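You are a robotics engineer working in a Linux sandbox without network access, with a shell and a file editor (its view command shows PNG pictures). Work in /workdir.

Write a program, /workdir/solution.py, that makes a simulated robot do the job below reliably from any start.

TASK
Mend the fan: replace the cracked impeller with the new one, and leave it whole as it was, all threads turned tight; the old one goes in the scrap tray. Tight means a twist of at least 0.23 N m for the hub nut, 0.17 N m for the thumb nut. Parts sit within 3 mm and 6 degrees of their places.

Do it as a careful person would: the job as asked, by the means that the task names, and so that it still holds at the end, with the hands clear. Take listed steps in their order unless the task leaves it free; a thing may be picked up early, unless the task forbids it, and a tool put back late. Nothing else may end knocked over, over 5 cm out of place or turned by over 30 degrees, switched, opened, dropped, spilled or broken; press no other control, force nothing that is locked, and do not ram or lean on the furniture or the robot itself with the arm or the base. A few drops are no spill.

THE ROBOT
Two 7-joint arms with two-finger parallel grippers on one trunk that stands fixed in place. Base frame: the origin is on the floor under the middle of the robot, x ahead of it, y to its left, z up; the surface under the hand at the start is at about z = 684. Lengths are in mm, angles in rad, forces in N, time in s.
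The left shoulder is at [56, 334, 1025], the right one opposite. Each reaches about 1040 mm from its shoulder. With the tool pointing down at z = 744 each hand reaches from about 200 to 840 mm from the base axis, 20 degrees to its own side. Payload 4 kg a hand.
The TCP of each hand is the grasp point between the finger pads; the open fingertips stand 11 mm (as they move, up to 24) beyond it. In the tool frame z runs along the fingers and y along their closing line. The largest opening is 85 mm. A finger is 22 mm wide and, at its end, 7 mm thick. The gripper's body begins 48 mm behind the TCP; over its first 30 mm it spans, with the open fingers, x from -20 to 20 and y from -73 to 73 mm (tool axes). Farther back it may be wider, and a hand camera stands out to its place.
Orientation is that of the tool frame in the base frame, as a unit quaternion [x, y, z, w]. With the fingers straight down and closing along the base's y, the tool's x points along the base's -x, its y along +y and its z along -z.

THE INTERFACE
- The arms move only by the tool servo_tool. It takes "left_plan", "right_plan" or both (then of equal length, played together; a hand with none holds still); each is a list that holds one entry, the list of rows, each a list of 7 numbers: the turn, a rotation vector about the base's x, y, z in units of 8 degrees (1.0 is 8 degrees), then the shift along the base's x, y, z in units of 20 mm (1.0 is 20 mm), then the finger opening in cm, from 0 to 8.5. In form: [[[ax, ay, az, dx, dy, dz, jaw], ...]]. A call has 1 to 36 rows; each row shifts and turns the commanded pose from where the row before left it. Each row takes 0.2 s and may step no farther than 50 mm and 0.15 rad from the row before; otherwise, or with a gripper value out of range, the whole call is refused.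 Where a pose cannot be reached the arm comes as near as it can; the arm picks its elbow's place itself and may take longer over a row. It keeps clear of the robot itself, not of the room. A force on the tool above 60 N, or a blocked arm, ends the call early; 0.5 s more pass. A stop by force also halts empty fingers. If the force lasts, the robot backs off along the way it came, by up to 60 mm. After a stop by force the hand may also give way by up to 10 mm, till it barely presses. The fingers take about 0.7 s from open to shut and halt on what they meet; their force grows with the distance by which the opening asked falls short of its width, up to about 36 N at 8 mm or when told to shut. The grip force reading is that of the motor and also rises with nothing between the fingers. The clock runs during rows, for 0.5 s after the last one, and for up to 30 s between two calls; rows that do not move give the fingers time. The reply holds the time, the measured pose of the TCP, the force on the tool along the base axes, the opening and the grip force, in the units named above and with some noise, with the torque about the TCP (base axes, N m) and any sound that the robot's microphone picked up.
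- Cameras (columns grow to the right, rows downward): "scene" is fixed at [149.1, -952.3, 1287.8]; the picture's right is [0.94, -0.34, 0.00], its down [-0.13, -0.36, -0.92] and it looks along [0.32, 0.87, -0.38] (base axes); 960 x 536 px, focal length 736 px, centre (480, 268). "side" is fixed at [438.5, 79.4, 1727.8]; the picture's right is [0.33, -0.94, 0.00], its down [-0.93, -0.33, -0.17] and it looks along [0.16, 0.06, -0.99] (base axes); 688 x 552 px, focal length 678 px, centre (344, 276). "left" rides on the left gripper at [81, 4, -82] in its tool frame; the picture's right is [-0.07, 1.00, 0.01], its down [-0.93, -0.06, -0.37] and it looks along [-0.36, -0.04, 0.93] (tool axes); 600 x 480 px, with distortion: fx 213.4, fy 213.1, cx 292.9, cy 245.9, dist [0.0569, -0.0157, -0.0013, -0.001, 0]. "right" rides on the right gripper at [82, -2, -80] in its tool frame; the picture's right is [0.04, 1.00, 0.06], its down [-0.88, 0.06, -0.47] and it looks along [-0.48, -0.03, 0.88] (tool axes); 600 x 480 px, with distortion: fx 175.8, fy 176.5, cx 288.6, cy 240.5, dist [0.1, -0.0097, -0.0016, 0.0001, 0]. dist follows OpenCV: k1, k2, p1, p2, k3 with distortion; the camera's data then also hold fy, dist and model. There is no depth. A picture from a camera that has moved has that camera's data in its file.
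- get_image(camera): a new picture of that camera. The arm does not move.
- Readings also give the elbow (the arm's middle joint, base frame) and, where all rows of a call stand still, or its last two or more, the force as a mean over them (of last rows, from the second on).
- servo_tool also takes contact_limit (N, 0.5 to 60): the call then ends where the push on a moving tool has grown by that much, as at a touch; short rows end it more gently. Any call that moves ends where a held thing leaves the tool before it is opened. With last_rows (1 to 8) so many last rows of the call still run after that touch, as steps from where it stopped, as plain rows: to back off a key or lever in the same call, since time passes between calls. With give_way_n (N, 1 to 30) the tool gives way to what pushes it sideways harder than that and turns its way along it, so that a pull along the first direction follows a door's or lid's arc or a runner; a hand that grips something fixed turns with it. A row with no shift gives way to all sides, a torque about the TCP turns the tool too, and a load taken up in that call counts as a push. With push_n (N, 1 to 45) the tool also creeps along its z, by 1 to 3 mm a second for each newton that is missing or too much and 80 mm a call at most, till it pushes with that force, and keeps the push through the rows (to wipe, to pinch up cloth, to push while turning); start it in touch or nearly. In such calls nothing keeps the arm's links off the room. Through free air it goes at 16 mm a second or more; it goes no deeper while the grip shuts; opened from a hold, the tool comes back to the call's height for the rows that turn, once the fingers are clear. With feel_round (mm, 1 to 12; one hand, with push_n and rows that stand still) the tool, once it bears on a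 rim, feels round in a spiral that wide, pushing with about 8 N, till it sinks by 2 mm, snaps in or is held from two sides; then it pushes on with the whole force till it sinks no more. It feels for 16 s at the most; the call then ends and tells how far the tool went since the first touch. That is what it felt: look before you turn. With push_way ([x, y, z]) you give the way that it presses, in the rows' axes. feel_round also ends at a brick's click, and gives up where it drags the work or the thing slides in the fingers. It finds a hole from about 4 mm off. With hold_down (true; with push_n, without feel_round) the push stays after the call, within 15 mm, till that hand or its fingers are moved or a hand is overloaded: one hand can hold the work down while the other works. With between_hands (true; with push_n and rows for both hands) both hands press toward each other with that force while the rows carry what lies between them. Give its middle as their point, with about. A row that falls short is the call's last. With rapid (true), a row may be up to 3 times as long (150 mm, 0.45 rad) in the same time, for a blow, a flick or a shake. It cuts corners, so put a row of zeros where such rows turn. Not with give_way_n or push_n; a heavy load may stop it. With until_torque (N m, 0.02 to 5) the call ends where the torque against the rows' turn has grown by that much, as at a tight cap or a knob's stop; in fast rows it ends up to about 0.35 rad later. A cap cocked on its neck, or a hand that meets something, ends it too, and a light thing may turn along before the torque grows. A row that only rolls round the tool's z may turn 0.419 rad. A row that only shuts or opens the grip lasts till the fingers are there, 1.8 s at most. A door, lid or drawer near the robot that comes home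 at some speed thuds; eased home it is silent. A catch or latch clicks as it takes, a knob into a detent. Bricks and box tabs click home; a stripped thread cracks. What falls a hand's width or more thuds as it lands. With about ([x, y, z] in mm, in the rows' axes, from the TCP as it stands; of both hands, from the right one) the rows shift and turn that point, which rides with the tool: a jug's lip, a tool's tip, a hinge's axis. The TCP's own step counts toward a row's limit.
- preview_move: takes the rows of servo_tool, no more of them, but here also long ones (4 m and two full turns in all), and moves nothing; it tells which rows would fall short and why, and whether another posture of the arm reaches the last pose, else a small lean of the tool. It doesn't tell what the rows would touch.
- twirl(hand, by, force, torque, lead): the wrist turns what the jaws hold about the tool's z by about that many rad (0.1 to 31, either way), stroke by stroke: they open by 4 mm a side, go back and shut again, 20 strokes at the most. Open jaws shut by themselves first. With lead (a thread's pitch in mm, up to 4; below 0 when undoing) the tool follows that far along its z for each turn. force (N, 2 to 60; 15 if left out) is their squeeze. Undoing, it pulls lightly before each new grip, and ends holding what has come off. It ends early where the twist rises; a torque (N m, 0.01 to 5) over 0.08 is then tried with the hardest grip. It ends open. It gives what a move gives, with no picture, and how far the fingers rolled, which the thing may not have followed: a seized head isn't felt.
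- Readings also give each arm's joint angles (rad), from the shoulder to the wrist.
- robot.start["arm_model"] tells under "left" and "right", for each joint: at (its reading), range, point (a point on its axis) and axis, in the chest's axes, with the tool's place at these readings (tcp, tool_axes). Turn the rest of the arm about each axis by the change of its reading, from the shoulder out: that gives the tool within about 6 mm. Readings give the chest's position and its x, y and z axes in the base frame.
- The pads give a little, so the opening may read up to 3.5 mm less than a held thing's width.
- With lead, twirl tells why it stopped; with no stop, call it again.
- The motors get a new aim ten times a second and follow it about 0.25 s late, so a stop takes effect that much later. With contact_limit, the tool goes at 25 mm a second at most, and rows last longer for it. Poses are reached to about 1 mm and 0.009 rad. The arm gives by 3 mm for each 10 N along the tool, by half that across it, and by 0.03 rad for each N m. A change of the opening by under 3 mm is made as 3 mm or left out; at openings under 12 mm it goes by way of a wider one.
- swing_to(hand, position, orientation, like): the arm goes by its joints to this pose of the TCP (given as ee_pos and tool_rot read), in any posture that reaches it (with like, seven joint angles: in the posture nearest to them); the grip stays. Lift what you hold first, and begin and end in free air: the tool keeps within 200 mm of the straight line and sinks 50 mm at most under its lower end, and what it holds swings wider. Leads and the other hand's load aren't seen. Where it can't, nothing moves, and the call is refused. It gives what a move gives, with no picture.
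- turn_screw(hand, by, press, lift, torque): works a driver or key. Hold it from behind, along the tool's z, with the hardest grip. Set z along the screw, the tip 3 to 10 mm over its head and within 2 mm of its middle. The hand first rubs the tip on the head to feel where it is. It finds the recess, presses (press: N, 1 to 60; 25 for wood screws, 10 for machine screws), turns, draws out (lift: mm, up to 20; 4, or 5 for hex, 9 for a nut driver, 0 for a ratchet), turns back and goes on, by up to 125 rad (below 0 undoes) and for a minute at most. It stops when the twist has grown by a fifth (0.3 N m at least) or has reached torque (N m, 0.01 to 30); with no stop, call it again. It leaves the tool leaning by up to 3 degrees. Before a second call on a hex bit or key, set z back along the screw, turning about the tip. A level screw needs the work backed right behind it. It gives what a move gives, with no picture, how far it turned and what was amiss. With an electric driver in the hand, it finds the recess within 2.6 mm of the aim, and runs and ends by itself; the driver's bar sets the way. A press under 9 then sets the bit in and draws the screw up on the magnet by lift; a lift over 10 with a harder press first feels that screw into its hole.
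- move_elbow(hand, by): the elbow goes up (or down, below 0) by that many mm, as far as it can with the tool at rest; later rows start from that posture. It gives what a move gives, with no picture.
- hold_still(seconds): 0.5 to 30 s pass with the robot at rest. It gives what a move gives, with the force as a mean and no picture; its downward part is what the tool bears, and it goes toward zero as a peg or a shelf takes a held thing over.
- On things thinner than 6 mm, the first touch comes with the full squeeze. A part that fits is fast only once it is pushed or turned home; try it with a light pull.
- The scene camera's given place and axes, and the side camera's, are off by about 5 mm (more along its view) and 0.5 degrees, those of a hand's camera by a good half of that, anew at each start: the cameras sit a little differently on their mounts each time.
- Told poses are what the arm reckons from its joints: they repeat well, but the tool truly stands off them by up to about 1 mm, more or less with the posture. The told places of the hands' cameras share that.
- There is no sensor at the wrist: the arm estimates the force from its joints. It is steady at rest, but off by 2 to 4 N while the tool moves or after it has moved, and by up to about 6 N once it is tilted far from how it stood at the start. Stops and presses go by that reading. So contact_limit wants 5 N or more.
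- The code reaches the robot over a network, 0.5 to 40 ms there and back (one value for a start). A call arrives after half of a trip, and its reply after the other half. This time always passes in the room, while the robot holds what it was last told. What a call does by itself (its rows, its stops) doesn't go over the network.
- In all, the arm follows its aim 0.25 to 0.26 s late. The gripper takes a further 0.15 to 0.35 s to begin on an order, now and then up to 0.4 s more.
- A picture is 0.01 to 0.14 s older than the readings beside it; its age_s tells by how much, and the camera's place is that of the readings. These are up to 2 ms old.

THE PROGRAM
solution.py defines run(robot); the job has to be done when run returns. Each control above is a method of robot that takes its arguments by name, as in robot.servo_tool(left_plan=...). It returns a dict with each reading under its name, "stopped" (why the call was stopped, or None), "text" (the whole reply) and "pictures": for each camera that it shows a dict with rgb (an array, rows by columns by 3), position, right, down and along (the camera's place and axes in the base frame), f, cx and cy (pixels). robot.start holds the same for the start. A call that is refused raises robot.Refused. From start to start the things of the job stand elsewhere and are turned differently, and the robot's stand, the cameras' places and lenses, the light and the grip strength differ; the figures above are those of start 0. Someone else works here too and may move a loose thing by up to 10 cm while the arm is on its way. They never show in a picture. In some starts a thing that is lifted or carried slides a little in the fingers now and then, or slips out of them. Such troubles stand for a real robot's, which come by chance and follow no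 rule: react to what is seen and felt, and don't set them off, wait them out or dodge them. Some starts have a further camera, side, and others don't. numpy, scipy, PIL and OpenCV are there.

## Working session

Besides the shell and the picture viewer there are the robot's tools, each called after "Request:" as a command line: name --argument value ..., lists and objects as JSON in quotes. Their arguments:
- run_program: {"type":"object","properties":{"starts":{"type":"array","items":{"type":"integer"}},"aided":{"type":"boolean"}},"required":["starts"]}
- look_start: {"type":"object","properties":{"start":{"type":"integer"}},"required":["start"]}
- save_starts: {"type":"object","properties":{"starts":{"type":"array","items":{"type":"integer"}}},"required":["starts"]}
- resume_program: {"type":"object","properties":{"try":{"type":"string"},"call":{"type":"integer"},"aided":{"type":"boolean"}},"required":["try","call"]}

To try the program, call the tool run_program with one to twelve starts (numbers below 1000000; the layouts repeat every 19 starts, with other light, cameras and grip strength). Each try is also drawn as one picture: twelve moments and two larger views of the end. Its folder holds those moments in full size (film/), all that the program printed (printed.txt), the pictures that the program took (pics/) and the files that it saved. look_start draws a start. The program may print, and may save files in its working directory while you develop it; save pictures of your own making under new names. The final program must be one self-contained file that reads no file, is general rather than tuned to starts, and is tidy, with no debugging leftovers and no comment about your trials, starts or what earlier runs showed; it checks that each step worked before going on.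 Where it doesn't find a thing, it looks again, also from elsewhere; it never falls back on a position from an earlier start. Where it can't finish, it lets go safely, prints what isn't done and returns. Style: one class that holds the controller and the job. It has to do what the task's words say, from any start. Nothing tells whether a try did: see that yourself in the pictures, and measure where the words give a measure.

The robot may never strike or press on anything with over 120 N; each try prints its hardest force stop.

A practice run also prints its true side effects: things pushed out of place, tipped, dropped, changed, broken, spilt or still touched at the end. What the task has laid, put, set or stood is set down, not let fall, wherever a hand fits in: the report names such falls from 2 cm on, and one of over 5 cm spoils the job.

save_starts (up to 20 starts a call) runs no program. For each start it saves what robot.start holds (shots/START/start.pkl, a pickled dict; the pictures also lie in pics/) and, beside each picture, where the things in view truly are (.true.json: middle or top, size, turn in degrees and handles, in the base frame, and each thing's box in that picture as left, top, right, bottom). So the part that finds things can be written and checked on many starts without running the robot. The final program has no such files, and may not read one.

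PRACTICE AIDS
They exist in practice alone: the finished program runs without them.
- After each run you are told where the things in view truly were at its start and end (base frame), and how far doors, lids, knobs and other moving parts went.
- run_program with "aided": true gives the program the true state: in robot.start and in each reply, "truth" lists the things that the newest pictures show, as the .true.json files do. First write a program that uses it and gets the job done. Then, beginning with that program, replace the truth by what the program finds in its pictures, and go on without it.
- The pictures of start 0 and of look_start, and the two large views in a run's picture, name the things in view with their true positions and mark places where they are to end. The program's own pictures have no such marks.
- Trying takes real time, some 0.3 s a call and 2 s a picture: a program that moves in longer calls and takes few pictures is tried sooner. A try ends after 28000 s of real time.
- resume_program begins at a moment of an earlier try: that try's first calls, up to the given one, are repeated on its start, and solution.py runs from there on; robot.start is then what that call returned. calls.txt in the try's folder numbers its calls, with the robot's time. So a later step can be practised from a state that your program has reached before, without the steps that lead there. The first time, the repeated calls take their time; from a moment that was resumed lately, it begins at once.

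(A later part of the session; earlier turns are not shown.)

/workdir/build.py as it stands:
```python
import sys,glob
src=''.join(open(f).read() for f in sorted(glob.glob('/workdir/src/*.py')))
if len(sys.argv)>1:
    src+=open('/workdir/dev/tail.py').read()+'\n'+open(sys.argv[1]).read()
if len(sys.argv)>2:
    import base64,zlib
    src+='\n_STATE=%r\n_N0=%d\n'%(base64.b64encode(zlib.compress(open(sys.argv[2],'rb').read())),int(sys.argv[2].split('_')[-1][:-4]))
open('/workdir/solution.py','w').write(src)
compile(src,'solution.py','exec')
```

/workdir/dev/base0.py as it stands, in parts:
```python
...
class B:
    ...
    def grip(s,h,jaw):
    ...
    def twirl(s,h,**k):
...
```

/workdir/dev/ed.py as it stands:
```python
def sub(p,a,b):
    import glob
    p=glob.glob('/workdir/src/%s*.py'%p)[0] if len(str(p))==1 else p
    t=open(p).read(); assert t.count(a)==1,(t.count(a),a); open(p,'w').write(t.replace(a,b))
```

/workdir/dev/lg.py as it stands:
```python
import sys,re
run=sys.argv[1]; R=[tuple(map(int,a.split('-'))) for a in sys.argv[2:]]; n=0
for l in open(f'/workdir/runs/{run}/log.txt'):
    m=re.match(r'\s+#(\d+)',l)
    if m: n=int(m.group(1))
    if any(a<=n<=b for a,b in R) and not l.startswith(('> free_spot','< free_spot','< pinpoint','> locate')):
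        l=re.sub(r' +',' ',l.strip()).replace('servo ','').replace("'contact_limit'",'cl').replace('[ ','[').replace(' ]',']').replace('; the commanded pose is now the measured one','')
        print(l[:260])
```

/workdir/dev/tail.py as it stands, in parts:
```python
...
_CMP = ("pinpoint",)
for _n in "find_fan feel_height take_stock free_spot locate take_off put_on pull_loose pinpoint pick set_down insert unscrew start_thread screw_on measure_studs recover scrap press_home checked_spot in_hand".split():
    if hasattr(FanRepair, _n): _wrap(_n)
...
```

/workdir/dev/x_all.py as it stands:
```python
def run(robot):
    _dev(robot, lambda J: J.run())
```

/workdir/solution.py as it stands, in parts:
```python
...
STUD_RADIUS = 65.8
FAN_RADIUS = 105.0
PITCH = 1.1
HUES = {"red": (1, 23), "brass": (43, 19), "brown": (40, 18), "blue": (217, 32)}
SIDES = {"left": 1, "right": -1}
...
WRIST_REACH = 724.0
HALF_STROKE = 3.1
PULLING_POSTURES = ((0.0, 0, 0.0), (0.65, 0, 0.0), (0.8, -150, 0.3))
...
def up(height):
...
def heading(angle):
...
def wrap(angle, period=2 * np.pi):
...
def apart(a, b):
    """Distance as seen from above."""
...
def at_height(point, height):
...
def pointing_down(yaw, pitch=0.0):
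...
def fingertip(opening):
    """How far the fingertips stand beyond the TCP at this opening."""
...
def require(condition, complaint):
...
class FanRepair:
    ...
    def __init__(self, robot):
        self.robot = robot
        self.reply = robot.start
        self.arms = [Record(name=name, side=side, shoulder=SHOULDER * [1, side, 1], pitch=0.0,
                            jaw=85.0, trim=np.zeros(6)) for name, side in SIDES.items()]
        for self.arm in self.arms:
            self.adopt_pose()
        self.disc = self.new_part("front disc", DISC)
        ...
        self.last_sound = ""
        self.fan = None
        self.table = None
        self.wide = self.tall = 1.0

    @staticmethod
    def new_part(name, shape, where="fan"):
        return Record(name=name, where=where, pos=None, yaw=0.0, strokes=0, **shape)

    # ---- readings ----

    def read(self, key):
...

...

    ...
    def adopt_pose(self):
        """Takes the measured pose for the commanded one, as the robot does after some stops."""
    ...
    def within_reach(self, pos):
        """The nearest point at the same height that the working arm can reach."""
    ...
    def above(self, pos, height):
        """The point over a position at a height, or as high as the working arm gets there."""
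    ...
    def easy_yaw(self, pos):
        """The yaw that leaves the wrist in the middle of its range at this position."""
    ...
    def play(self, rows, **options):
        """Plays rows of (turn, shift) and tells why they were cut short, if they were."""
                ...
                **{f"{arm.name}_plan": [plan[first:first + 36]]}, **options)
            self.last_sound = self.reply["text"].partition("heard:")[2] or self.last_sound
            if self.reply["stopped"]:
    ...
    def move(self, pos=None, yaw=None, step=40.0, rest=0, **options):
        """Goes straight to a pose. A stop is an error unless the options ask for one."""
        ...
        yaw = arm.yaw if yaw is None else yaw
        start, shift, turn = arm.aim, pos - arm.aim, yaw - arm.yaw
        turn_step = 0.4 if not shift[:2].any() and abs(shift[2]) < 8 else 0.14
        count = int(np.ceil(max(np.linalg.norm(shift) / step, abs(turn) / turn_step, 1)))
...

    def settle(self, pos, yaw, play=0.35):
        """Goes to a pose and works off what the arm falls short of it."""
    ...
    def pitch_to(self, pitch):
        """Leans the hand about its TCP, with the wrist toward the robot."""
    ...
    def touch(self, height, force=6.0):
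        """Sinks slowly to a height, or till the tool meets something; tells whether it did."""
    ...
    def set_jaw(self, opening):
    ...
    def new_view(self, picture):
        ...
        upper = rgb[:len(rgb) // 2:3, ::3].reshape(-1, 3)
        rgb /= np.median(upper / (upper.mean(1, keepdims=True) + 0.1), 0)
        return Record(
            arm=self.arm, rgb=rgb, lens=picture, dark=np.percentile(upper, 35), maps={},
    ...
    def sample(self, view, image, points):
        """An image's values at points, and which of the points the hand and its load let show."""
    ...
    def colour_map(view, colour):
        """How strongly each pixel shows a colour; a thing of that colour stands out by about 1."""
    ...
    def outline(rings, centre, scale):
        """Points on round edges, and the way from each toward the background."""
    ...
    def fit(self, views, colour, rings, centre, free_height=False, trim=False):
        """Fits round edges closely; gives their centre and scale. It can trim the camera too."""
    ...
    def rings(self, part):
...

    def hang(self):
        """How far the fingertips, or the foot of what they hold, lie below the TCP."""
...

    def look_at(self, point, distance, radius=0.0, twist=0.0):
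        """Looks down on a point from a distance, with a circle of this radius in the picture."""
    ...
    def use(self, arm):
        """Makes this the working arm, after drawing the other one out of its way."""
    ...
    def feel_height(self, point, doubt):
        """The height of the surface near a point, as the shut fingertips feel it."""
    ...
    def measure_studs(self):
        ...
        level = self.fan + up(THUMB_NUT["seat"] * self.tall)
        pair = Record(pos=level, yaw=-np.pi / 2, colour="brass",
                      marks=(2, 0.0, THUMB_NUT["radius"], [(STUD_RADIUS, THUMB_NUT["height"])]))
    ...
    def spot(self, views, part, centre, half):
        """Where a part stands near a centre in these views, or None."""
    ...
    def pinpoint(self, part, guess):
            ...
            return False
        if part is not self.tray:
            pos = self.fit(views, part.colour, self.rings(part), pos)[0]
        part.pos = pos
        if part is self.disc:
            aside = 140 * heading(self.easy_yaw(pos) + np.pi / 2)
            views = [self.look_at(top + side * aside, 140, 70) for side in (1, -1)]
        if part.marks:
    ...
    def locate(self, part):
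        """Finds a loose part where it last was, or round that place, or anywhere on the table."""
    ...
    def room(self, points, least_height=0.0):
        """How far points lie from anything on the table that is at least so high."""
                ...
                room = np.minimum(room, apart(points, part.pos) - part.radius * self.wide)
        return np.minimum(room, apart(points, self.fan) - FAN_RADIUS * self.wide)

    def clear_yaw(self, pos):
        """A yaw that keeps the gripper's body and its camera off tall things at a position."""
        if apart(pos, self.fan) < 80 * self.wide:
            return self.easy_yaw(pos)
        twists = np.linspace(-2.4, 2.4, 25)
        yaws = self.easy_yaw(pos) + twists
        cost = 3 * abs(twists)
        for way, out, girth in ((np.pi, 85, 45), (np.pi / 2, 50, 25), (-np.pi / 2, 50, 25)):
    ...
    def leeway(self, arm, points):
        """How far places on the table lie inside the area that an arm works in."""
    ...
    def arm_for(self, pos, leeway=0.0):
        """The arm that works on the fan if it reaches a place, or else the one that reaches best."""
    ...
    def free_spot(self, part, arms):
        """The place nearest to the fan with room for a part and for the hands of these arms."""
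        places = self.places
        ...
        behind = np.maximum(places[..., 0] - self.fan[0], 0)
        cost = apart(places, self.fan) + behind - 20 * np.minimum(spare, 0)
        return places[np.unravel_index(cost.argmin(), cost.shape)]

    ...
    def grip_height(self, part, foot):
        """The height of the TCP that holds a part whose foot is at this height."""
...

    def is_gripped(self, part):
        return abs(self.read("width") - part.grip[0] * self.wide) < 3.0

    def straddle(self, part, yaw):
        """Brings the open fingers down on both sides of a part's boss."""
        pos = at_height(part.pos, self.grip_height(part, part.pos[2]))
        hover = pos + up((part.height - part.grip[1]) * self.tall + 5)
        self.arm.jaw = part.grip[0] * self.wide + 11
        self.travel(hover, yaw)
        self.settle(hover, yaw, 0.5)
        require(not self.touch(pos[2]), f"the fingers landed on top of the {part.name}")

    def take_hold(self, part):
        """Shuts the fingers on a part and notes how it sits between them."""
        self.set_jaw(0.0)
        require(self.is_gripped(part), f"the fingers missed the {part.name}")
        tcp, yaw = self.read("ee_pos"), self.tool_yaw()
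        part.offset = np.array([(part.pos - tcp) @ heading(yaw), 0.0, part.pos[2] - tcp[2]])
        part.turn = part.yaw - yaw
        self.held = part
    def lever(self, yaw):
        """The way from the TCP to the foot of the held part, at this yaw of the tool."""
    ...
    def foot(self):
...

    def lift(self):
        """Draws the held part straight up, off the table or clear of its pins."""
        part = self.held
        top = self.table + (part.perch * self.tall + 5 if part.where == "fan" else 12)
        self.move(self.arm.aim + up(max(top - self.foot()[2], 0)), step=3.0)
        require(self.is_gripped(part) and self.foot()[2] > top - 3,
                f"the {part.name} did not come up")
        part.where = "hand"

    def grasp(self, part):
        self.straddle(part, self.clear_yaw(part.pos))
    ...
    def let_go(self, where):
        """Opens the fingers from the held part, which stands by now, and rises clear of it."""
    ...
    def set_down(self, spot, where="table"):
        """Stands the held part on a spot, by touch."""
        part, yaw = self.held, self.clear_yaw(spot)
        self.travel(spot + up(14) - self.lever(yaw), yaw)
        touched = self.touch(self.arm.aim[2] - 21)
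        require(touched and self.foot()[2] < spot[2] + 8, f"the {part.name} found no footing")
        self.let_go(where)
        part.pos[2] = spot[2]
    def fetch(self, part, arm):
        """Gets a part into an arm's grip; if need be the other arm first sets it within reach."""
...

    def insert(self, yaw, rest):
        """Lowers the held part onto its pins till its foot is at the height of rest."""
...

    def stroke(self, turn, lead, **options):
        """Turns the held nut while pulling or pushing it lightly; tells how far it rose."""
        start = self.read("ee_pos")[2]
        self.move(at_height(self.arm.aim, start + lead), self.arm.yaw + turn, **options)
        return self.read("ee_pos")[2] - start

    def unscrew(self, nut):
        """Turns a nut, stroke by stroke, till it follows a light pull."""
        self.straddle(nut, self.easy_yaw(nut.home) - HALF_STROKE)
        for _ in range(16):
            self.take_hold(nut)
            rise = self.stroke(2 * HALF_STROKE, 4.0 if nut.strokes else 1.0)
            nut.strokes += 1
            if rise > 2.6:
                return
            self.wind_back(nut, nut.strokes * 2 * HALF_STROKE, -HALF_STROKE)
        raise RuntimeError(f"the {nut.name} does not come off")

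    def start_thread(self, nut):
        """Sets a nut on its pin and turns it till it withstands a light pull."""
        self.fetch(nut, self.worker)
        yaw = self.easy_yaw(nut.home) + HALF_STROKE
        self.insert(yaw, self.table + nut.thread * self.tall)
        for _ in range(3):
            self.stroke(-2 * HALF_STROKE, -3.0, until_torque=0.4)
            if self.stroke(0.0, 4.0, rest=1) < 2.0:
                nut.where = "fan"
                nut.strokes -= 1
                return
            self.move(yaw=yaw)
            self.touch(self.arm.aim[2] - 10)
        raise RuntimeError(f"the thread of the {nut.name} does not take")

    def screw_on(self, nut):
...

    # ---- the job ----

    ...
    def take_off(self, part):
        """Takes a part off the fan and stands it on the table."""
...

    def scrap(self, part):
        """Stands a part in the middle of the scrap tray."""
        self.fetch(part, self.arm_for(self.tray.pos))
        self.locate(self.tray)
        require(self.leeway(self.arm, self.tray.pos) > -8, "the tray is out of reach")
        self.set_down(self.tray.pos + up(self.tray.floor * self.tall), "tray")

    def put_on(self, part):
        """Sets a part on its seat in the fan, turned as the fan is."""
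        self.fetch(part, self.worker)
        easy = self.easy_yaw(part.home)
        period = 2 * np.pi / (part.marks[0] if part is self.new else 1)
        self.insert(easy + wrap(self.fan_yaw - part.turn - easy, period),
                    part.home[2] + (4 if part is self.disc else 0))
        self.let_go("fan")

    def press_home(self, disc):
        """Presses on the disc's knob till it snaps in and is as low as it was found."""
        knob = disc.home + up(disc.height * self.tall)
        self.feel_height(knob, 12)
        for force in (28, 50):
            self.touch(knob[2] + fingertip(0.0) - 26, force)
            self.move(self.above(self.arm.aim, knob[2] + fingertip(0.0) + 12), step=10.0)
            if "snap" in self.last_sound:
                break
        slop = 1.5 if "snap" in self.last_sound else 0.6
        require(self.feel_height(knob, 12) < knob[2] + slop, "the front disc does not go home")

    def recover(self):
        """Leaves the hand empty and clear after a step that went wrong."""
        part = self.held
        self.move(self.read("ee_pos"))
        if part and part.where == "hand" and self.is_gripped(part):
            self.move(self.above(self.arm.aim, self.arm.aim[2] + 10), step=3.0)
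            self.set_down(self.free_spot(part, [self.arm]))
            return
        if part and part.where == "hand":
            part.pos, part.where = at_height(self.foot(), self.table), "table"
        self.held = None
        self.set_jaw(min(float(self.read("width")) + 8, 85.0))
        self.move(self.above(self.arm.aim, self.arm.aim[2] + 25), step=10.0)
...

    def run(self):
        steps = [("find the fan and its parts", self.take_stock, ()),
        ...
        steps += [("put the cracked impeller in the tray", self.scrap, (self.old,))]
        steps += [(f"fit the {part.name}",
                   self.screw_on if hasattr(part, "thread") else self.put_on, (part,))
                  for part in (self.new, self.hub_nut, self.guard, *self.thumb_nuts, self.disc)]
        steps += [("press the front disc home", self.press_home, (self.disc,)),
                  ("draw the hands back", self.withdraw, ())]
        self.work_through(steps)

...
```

View /workdir/v/a.png

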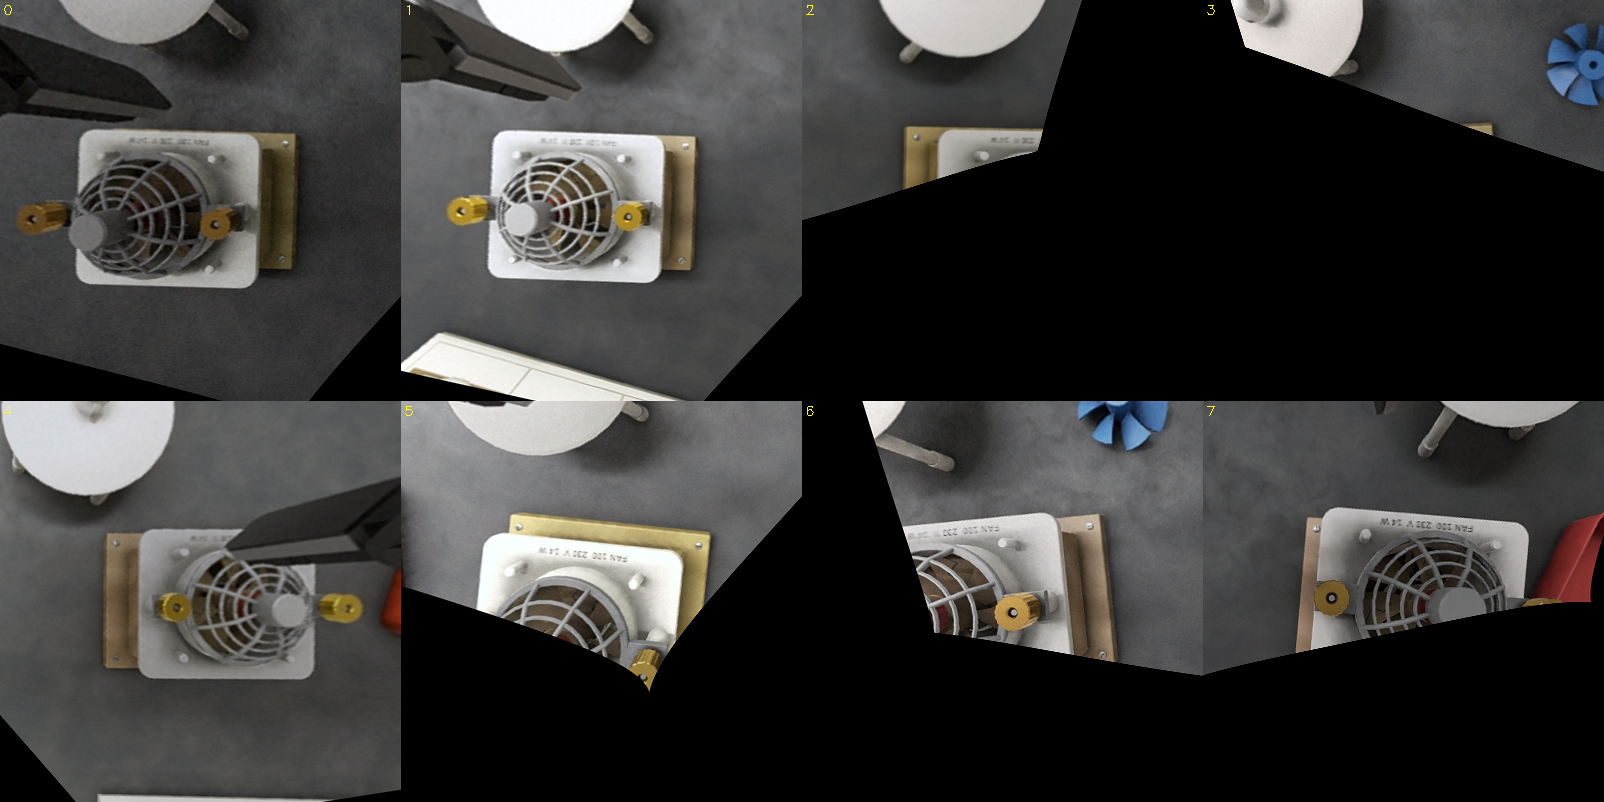

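```bash
cd /workdir && grep -c "HEARD.*snap" runs/016_*/log.txt | tr '\n' ' '; cp -r src /tmp/src_016; cat > /tmp/e.py <<'E'
exec(open('/workdir/dev/ed.py').read())
import glob
def between(p,a,b,new):
    p=glob.glob('/workdir/src/%s*.py'%p)[0]; t=open(p).read(); assert t.count(a)==1,a
    i=t.index(a); j=t.index(b,i+1); open(p,'w').write(t[:i]+new+t[j:])
sub(0,"FAN_RADIUS = 105.0\n","HOUSING = (((98, 72), 15), ((79, 68), 48), ((77, 50), 79))\n")
sub(0,"HALF_STROKE = 3.1","HALF_STROKE = 2.7")
sub(1,"jaw=85.0, trim=np.zeros(6)) for name, side in SIDES.items()]","jaw=85.0, trim=np.zeros(6), casts=[]) for name, side in SIDES.items()]")
sub(1,"        self.fan = None\n","        self.fan = None\n        self.fan_yaw = -np.pi / 2\n")
sub(1,"pos=None, yaw=0.0, strokes=0, **shape)","pos=None, home=None, yaw=0.0, wound=0.0,\n                      fallen=False, **shape)")
sub(1,'''self.reply["text"].partition("heard:")[2] or self.last_sound''','''self.reply.get("heard") or self.last_sound''')
sub(1,'''    def settle(self''','''    def follow(self, points, twists=0.0):
        """Goes through points that lie close together, at the present yaw plus these twists."""
        twists = np.broadcast_to(twists, len(points))
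        rows = zip(map(up, np.diff(twists, prepend=0)), np.diff([self.arm.aim, *points], axis=0))
        self.arm.aim, self.arm.yaw = points[-1], self.arm.yaw + twists[-1]
        stop = self.play(list(rows))
        if stop:
            self.adopt_pose()
        require(not stop, f"the {self.arm.name} arm was stopped: {stop}")

    def settle(self''')
sub(2,'''        rgb /= np.median(upper / (upper.mean(1, keepdims=True) + 0.1), 0)
''','''        self.arm.casts.append(np.median(upper / (upper.mean(1, keepdims=True) + 0.1), 0))
        rgb /= np.median(self.arm.casts, 0)
''')
between(3,"    def hang(self):","    def look_at(",'''    def gap(self, points, half_sides):
        """How far points lie outside a rectangle about the fan's axis."""
        local = abs((points - self.fan) @ pointing_down(self.fan_yaw))[..., :2]
        return np.linalg.norm(np.maximum(local - np.multiply(half_sides, self.wide), 0), axis=-1)

    def skyline(self, points, girth):
        """How high things stand within a girth of each point; it slopes down beyond them."""
        things = [(self.gap(points, half_sides), height) for half_sides, height in HOUSING]
        for part in self.parts:
            radius = part.radius * self.wide
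            if part.where == "fan":
                things.append((apart(points, self.fan) - radius, part.seat + part.height))
            elif part.where == "table" and part.pos is not None:
                things.append((apart(points, part.pos) - radius, part.height))
        heights = [height * self.tall - 1.5 * np.maximum(gap - girth, 0) for gap, height in things]
        return self.table + np.maximum(np.max(heights, 0), 0)

    def rise_to(self, height):
        """Goes up to a height, drawing in if the arm is too short for that."""
        start = self.arm.aim
        for point in (self.above(start, height), self.within_reach(at_height(start, height))):
            if point[2] > self.arm.aim[2] + 1:
                self.move(point)

    def travel(self, pos, yaw):
        """Takes the hand to a pose, high enough to clear what stands on the way."""
        way = np.linspace(self.arm.aim, pos, 40)
        hang = -self.held.offset[2] if self.held else fingertip(10.0)
        height = max(self.skyline(way, 70).max() + 14 + hang, way[:, 2].min())
        self.rise_to(height)
        self.move(self.within_reach(at_height(pos, max(height, pos[2]))), yaw)
        for point in (self.above(pos, height), pos):
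            if point[2] < self.arm.aim[2]:
                self.move(point, step=25.0)

    def carry(self, place, yaw):
        """Takes the held part over a place, keeping it low so that it cannot fall far."""
        part, end = self.held, place - self.lever(yaw)
        way = np.linspace(self.arm.aim, end, int(apart(self.arm.aim, end) / 22) + 2)
        way[:, 2] = self.skyline(way, max(part.radius * self.wide, 22) + 12) + 13 - part.offset[2]
        self.rise_to(way[0, 2])
        if way[0, 2] < way[-1, 2]:
            self.move(yaw=yaw)
        way[:, 2] = np.maximum(way[:, 2], self.arm.aim[2] - 33 * np.arange(len(way)))
        self.follow([self.within_reach(point) for point in way[1:]])
        self.move(self.above(end, self.arm.aim[2]), yaw)

''')
sub(1,"turn_step = 0.4 if not shift[:2].any() and abs(shift[2]) < 8 else 0.14","turn_step = 0.4 if not shift[:2].any() and abs(shift[2]) < 8 else 0.14")
sub(1,"start, shift, turn = arm.aim, pos - arm.aim, yaw - arm.yaw","start, shift, turn = arm.aim, (pos - arm.aim).round(3), yaw - arm.yaw")
sub(3,'''        if part is not self.tray:
            pos = self.fit(views, part.colour, self.rings(part), pos)[0]
''','''        if part is not self.tray:
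            untrimmed = not self.arm.trim.any()
            if untrimmed:
                views += [self.look_at(top, 170, radius, twist) for twist in (-1.7, 1.7)]
            pos = self.fit(views, part.colour, self.rings(part), pos, trim=untrimmed)[0]
''')
sub(3,"return np.minimum(room, apart(points, self.fan) - FAN_RADIUS * self.wide)","return np.minimum(room, self.gap(points, HOUSING[0][0]))")
sub(3,'''"""The place nearest to the fan with room for a part and for the hands of these arms."""''','''"""The place nearest to a part's home with room for it and for the hands of these arms."""''')
sub(3,'''        cost = apart(places, self.fan) + behind - 20 * np.minimum(spare, 0)
''','''        home = self.fan if part.home is None else part.home
        cost = apart(places, home) + behind - 20 * np.minimum(spare, 0)
''')
sub(3,'''        if apart(pos, self.fan) < 80 * self.wide:
            return self.easy_yaw(pos)
        twists = np.linspace(-2.4, 2.4, 25)
        yaws = self.easy_yaw(pos) + twists
''','''        if apart(pos, self.fan) < 80 * self.wide:
            return self.easy_yaw(pos)
        twists = np.linspace(-2.4, 2.4, 25)
        yaws = self.easy_yaw(pos) + twists
''')
sub(3,"pair = Record(pos=level, yaw=-np.pi / 2,","pair = Record(pos=level, yaw=self.fan_yaw,")
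between(4,"    def is_gripped(","    def take_hold(",'''    def is_gripped(self, part):
        width = self.read("width")
        return width > self.arm.jaw + 1 and abs(width - part.grip[0] * self.wide) < 3

    def open_for(self, part):
        """Asks for an opening that just clears a part; the guard leaves a thumb nut little room."""
        tight = part.where == "fan" and part.colour == "brass"
        self.arm.jaw = part.grip[0] * self.wide + (6.5 if tight else 11)

    def straddle(self, part, yaw):
        """Brings the open fingers down on both sides of a part's boss."""
        pos = at_height(part.pos, self.grip_height(part, part.pos[2]))
        hover = pos + up((part.height - part.grip[1]) * self.tall + 5)
        self.open_for(part)
        self.travel(hover, yaw)
        self.settle(hover, yaw, 0.5)
        require(not self.touch(pos[2]), f"the fingers landed on top of the {part.name}")

''')
between(4,"    def lift(self):","    def grasp(",'''    def stroke(self, turn, lead, **options):
        """Turns the held part while pulling or pushing it lightly; tells how far it rose."""
        start = self.read("ee_pos")[2]
        self.move(at_height(self.arm.aim, start + lead), self.arm.yaw + turn, **options)
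        return self.read("ee_pos")[2] - start

    def wring(self, lead):
        """Works an impeller along a tight shaft by twisting it to and fro."""
        self.adopt_pose()
        for turn in (0.8, -1.6, 0.8):
            self.stroke(turn, lead)

    def lift(self):
        """Draws the held part straight up, off the table or clear of its pins."""
        part = self.held
        on_pins = apart(self.foot(), self.fan) < 80 * self.wide
        top = self.table + (part.perch * self.tall + 5 if on_pins else 12)
        if part.thread:
            # Jaws that are driven shut would shoot a slipping nut away.
            self.arm.jaw = self.read("width") - 3.2
        for _ in range(8):
            stuck = self.move(at_height(self.arm.aim, max(top, self.foot()[2]) - part.offset[2]),
                              step=3.0, contact_limit=12)
            if not (stuck and on_pins and self.is_gripped(part)):
                break
            self.adopt_pose()
            if "impeller" in part.name:
                self.wring(6.0)
        require(self.is_gripped(part) and self.foot()[2] > top - 3,
                f"the {part.name} did not come up")
        part.where = "hand"

''')
sub(4,'''        self.arm.jaw = part.grip[0] * self.wide + 11
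        self.move(at_height(self.arm.aim, self.read("ee_pos")[2]), rest=3)''','''        self.open_for(part)
        self.move(at_height(self.arm.aim, self.read("ee_pos")[2]), rest=3)''')
sub(4,'''        part, yaw = self.held, self.clear_yaw(spot)
        self.travel(spot + up(14) - self.lever(yaw), yaw)
        touched = self.touch(self.arm.aim[2] - 21)
        require(touched and self.foot()[2] < spot[2] + 8, f"the {part.name} found no footing")
''','''        part = self.held
        self.carry(spot, self.clear_yaw(spot))
        touched = self.touch(spot[2] - part.offset[2] - 7) and self.is_gripped(part)
        require(touched and self.foot()[2] < spot[2] + 10, f"the {part.name} found no footing")
''')
between(4,"    def insert(self","    # ---- the job ----",'''    def jiggle(self, pos, reach):
        """Rubs the held part lightly round a position, so that its holes can find their pins."""
        angles = np.linspace(0, 6 * np.pi, 31)
        loops = heading(angles) * reach * np.sqrt(abs(np.sin(angles / 6)))[:, None]
        self.follow(at_height(pos, self.read("ee_pos")[2] - 1.2) + loops,
                    0.012 * reach * np.sin(angles * 2 / 3))

    def insert(self, yaw, rest):
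        """Lowers the held part onto its pins till its foot is at the height of rest."""
        part = self.held
        hover = at_height(part.home, self.table + part.perch * self.tall + 5) - self.lever(yaw)
        slop = min(3.0, (self.table + part.perch * self.tall - rest) / 2)
        self.carry(part.home, yaw)
        if not self.touch(hover[2]):
            self.settle(hover, yaw)
        for reach in (1.3, 1.7, 2.1, 2.5, 2.5, None):
            self.touch(rest - part.offset[2] - 6)
            require(self.is_gripped(part), f"the {part.name} left the fingers")
            if self.foot()[2] < rest + slop:
                return
            require(reach, f"the {part.name} did not go onto its seat")
            self.move(yaw=yaw)
            self.jiggle(hover, reach)
            self.adopt_pose()
            if part is self.new and self.foot()[2] < rest + 8:
                self.wring(-5.0)

    # ---- threads ----

    def wind_back(self, nut, twist):
        """Opens the fingers from a nut on its thread and turns the wrist for the next stroke."""
        rise = np.clip(nut.wound / (2 * np.pi) * PITCH, 0, (nut.thread - nut.seat) * self.tall)
        nut.pos = nut.home + up(rise)
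        axis = at_height(nut.pos, self.grip_height(nut, nut.pos[2]))
        self.held = None
        self.open_for(nut)
        self.move(axis, rest=1)
        self.settle(axis, self.easy_yaw(axis) + twist, 0.9)

    def reach_for(self, nut):
        """Straddles a nut on its thread with the fingers across the line of the studs."""
        near = self.easy_yaw(nut.home) - 1.1
        self.straddle(nut, near + wrap(self.fan_yaw - near, np.pi))

    def unscrew(self, nut):
        """Turns a nut, stroke by stroke, till it follows a light pull."""
        self.reach_for(nut)
        for _ in range(18):
            self.wind_back(nut, -HALF_STROKE)
            self.take_hold(nut)
            rise = self.stroke(2 * HALF_STROKE, 4.0 if nut.wound > 0 else 1.0)
            nut.wound += 2 * HALF_STROKE
            if rise > 2.6:
                return
        raise RuntimeError(f"the {nut.name} does not come off")

    def start_thread(self, nut):
        """Sets a nut on its pin and turns it till it withstands a light pull."""
        self.fetch(nut, self.worker)
        yaw = self.easy_yaw(nut.home) + HALF_STROKE
        self.insert(yaw, self.table + nut.thread * self.tall)
        self.set_jaw(0.0)
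        for _ in range(3):
            self.stroke(-2 * HALF_STROKE, -3.0, until_torque=0.4)
            if self.stroke(0.0, 4.0, rest=1) < 2.0:
                nut.where = "fan"
                nut.wound -= 2 * HALF_STROKE
                return
            self.move(yaw=yaw)
            self.touch(self.arm.aim[2] - 10)
        raise RuntimeError(f"the thread of the {nut.name} does not take")

    def screw_on(self, nut):
        """Runs a nut down with a light grip, tightens it and feels whether it is on its seat."""
        if nut.where == "fan":
            self.reach_for(nut)
        else:
            self.start_thread(nut)
        while nut.wound > HALF_STROKE:
            nut.wound -= HALF_STROKE
            self.wind_back(nut, HALF_STROKE)
            self.set_jaw(nut.grip[0] * self.wide - 2.5)
            self.stroke(-2 * HALF_STROKE, -PITCH, until_torque=0.3)
            nut.wound -= HALF_STROKE
        self.wind_back(nut, 0.0)
        for _ in range(10):
            self.reply = self.robot.twirl(hand=self.arm.name, by=6.0, force=20, torque=nut.torque,
                                          lead=PITCH)
            self.adopt_pose()
            tight = "rose to the torque" in (self.reply["stopped"] or "")
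            self.wind_back(nut, 0.0)
            if tight:
                break
        require(tight, f"the {nut.name} does not get tight")
        top = nut.home + up(nut.height * self.tall)
        if self.feel_height(top, 9) > top[2] + 2:
            self.unscrew(nut)
            self.lift()
            raise RuntimeError(f"the {nut.name} jammed short of its seat")

''')
between(4,"    def scrap(self","    def run(self)",'''    def scrap(self, part):
        """Stands a part in the middle of the scrap tray and looks that the tray is round it."""
        self.use(self.arm_for(self.tray.pos))
        self.locate(self.tray)
        self.fetch(part, self.arm_for(self.tray.pos))
        require(self.leeway(self.arm, self.tray.pos) > -8, "the tray is out of reach")
        self.set_down(self.tray.pos + up(self.tray.floor * self.tall))
        view = self.look_at(part.pos, 200, 70)
        ring = self.outline([(part.radius + 7, 10, 1)], part.pos, self.wide)[0]
        part.pos[2] = self.table
        require(np.mean(self.sample(view, self.colour_map(view, "red"), ring)[0] > 0.2) > 0.8,
                f"the {part.name} is not in the tray")

    def put_on(self, part):
        """Sets a part on its seat in the fan, turned as the fan is."""
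        self.take_off(part)
        self.fetch(part, self.worker)
        easy = self.easy_yaw(part.home)
        period = 2 * np.pi / (part.marks[0] if part is self.new else 1)
        self.insert(easy + wrap(self.fan_yaw - part.turn - easy, period),
                    part.home[2] + (4 if part is self.disc else 0))
        if part is self.new and self.foot()[2] > part.home[2] + 1:
            self.wring(-5.0)
        self.let_go("fan")
        if part is self.disc:
            self.press_home(part)

    def press_home(self, disc):
        """Presses on the disc's knob till it snaps in and is as low as it was found."""
        knob = disc.home + up(disc.height * self.tall)
        self.feel_height(knob, 12)
        for force in (28, 50):
            self.touch(knob[2] + fingertip(0.0) - 26, force)
            self.move(self.above(self.arm.aim, knob[2] + fingertip(0.0) + 12), step=10.0)
            if "snap" in self.last_sound:
                break
        require("snap" in self.last_sound and self.feel_height(knob, 12) < knob[2] + 1.5,
                "the front disc does not go home")

    def recover(self):
        """Leaves the hand empty and clear after a step that went wrong, and finds what fell."""
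        part = self.held
        self.move(self.read("ee_pos"))
        if part and part.where == "hand" and self.is_gripped(part):
            self.lift()
            self.set_down(self.free_spot(part, [self.arm]))
            return
        if part and part.where == "hand":
            part.pos, part.where, part.fallen = at_height(self.foot(), self.table), "table", True
        self.held = None
        self.set_jaw(min(float(self.read("width")) + 6.5, 85.0))
        self.move(self.above(self.arm.aim, self.arm.aim[2] + 25), step=10.0)
        self.pitch_to(0.0)
        for part in self.parts:
            if part.fallen:
                self.locate(part)
                part.fallen = False

''')
sub(4,'''        steps += [("press the front disc home", self.press_home, (self.disc,)),
                  ("draw the hands back", self.withdraw, ())]
''','''        steps += [("draw the hands back", self.withdraw, ())]
''')
sub(4,'''        steps += [(f"fit the {part.name}",
                   self.screw_on if hasattr(part, "thread") else self.put_on, (part,))
''','''        steps += [(f"fit the {part.name}", self.screw_on if part.thread else self.put_on, (part,))
''')
between(1,"        return Record(name=name, where=where","    # ---- readings",'''        state = dict(pos=None, home=None, yaw=0.0, thread=None, wound=0.0, fallen=False)
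        return Record(name=name, where=where, **{**state, **shape})

''')
E
python3 /tmp/e.py; cat >> dev/ed.py <<'E'

def between(p,a,b,new):
    import glob
    p=glob.glob('/workdir/src/%s*.py'%p)[0]; t=open(p).read(); assert t.count(a)==1,a
    i=t.index(a); j=t.index(b,i+1); open(p,'w').write(t[:i]+new+t[j:])
E
sed -i 's/checked_spot in_hand"/checked_spot jiggle wring stand_up turn_over"/' dev/tail.py; python3 build.py dev/x_all.py; python3 -m pyflakes solution.py; grep -n "FAN_RADIUS\|strokes\|hang()" solution.py; python3 dev/lg.py 016_start53 285-312 | grep -v HELD | cut -c1-230
```

```text
runs/016_start26/log.txt:0 runs/016_start29/log.txt:0 runs/016_start32/log.txt:1 runs/016_start38/log.txt:0 runs/016_start39/log.txt:1 runs/016_start41/log.txt:1 runs/016_start42/log.txt:0 runs/016_start47/log.txt:0 runs/016_start49/log.txt:0 runs/016_start50/log.txt:1 runs/016_start53/log.txt:1 runs/016_start54/log.txt:0 #285 564s l [575.7 -76.6 770.4] yaw 141.6 F [0.7 -1.8 0.5] Mz -0.05 w 22.8 62.6 j7 0.208
#286 569s l [588.6 107.6 770.] yaw -25.1 F [2.1 -2.1 -0.3] Mz 0.01 w 22.8 62.4 j7 -2.44
#287 570s l [589. 107.3 767.6] yaw -25.2 F [1.1 -1.4 -1.6] Mz -0.02 w 22.8 62.7 j7 -2.436
#288 571s l [588.7 107.7 757.6] yaw -25.2 F [0.9 -0.2 1.] Mz -0.08 w 22.8 62.7 j7 -2.431 {cl: 6.0}
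#289 572s l [588.8 107.6 757.8] yaw -25.2 F [1. -0.3 1.1] Mz -0.08 w 22.8 62.6 j7 -2.431
#290 573s l [589.6 108.3 758.2] yaw -25.2 F [0.4 -1.1 0.2] Mz -0.02 w 22.8 62.6 j7 -2.431
#291 575s l [589.7 108.9 748.1] yaw -25.2 F [-0.1 -2.7 0.9] Mz 0.15 w 22.8 62.4 j7 -2.426 {cl: 6.0} TOUCH
#292 580s l [589.6 108.6 747.4] yaw -20.5 F [-3.4 1.4 2.8] Mz 0.02 w 22.8 62.8 j7 2.447 {'until_torque': 0.4}
#293 582s l [589.6 108.6 747.4] yaw -20.3 F [-0.6 0.5 -9.6] Mz -0.04 w 22.8 62.8 j7 2.443
#294 582s l [589.4 108.5 749.4] yaw -20.3 F [-0.1 -1.6 0.9] Mz -0.01 w 31.2 0.2 j7 2.443
#295 588s l [589.7 108. 748.8] yaw -25.2 F [1.8 -1.3 -0.1] Mz -0.12 w 31.2 0.1 j7 -2.389
#296 589s l [589. 108.9 748.6] yaw -25.1 F [-0.4 -0.3 -0.5] Mz -0.01 w 22.4 17.1 j7 -2.391
#297 596s l [588.9 109. 747.6] yaw -20.6 F [-2.3 -0.5 1.6] Mz -0.12 w 22.8 16.7 j7 2.412 {'until_torque': 0.3}
#298 597s l [589. 109. 747.6] yaw -20.6 F [0.8 -1.7 1.] Mz -0.11 w 30.8 0.1 j7 2.412
#299 603s l [589.4 108.3 747.6] yaw -25.2 F [0. -2.2 1.1] Mz 0.05 w 30.8 0.1 j7 -2.4
#300 604s l [589.5 108.7 747.5] yaw -25.2 F [0.1 -1.8 0.3] Mz 0.06 w 22.8 16.8 j7 -2.4
#301 610s l [589.1 108.9 746.6] yaw -20.7 F [0.3 -1.6 0.9] Mz 0.02 w 22.4 16.9 j7 2.403 {'until_torque': 0.3}
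#302 611s l [589.2 109. 746.6] yaw -20.4 F [1.3 -1.8 -0.2] Mz 0.03 w 30.8 0.1 j7 2.403
#303 617s l [589.1 109. 746.6] yaw -25.0 F [0. -1.3 2.7] Mz -0.08 w 30.8 0.0 j7 -2.398
#304 618s l [589.1 109.1 746.5] yaw -25.3 F [-0.3 -1.1 1.8] Mz -0.03 w 22.8 17.9 j7 -2.393
#305 625s l [589. 109. 745.5] yaw -20.5 F [-0.7 -1.9 2.] Mz 0.0 w 22.8 18.0 j7 2.41 {'until_torque': 0.3}
#306 626s l [589. 109. 745.5] yaw -20.5 F [-0.2 -2. -0.7] Mz -0.05 w 31.2 0.0 j7 2.41
#307 632s l [589.3 107.9 745.9] yaw -25.2 F [0.6 -1.4 -1.1] Mz 0.01 w 31.2 0.1 j7 -2.395
#308 633s l [589.5 108.6 745.5] yaw -25.1 F [0.5 -0.3 -0.4] Mz 0.03 w 22.8 18.5 j7 -2.396
#309 638s l [589.4 109. 744.5] yaw -20.6 F [-1. -1.3 0.7] Mz 0.11 w 22.8 17.8 j7 2.405 {'until_torque': 0.3}
#310 640s l [589.2 108.7 743.8] yaw -20.5 F [-0.4 -1. -0.3] Mz 0.13 w 31.2 0.0 j7 2.403
#311 645s l [589.3 108.4 744.] yaw -24.8 F [-1.2 -1.4 -1.9] Mz -0.02 w 31.2 0.0 j7 -2.398
#312 646s l [589.5 108.7 743.8] yaw -25.3 F [-0.7 -1.1 -0.7] Mz -0.01 w 22.8 17.9 j7 -2.393
python3.13: No module named pyflakes
```

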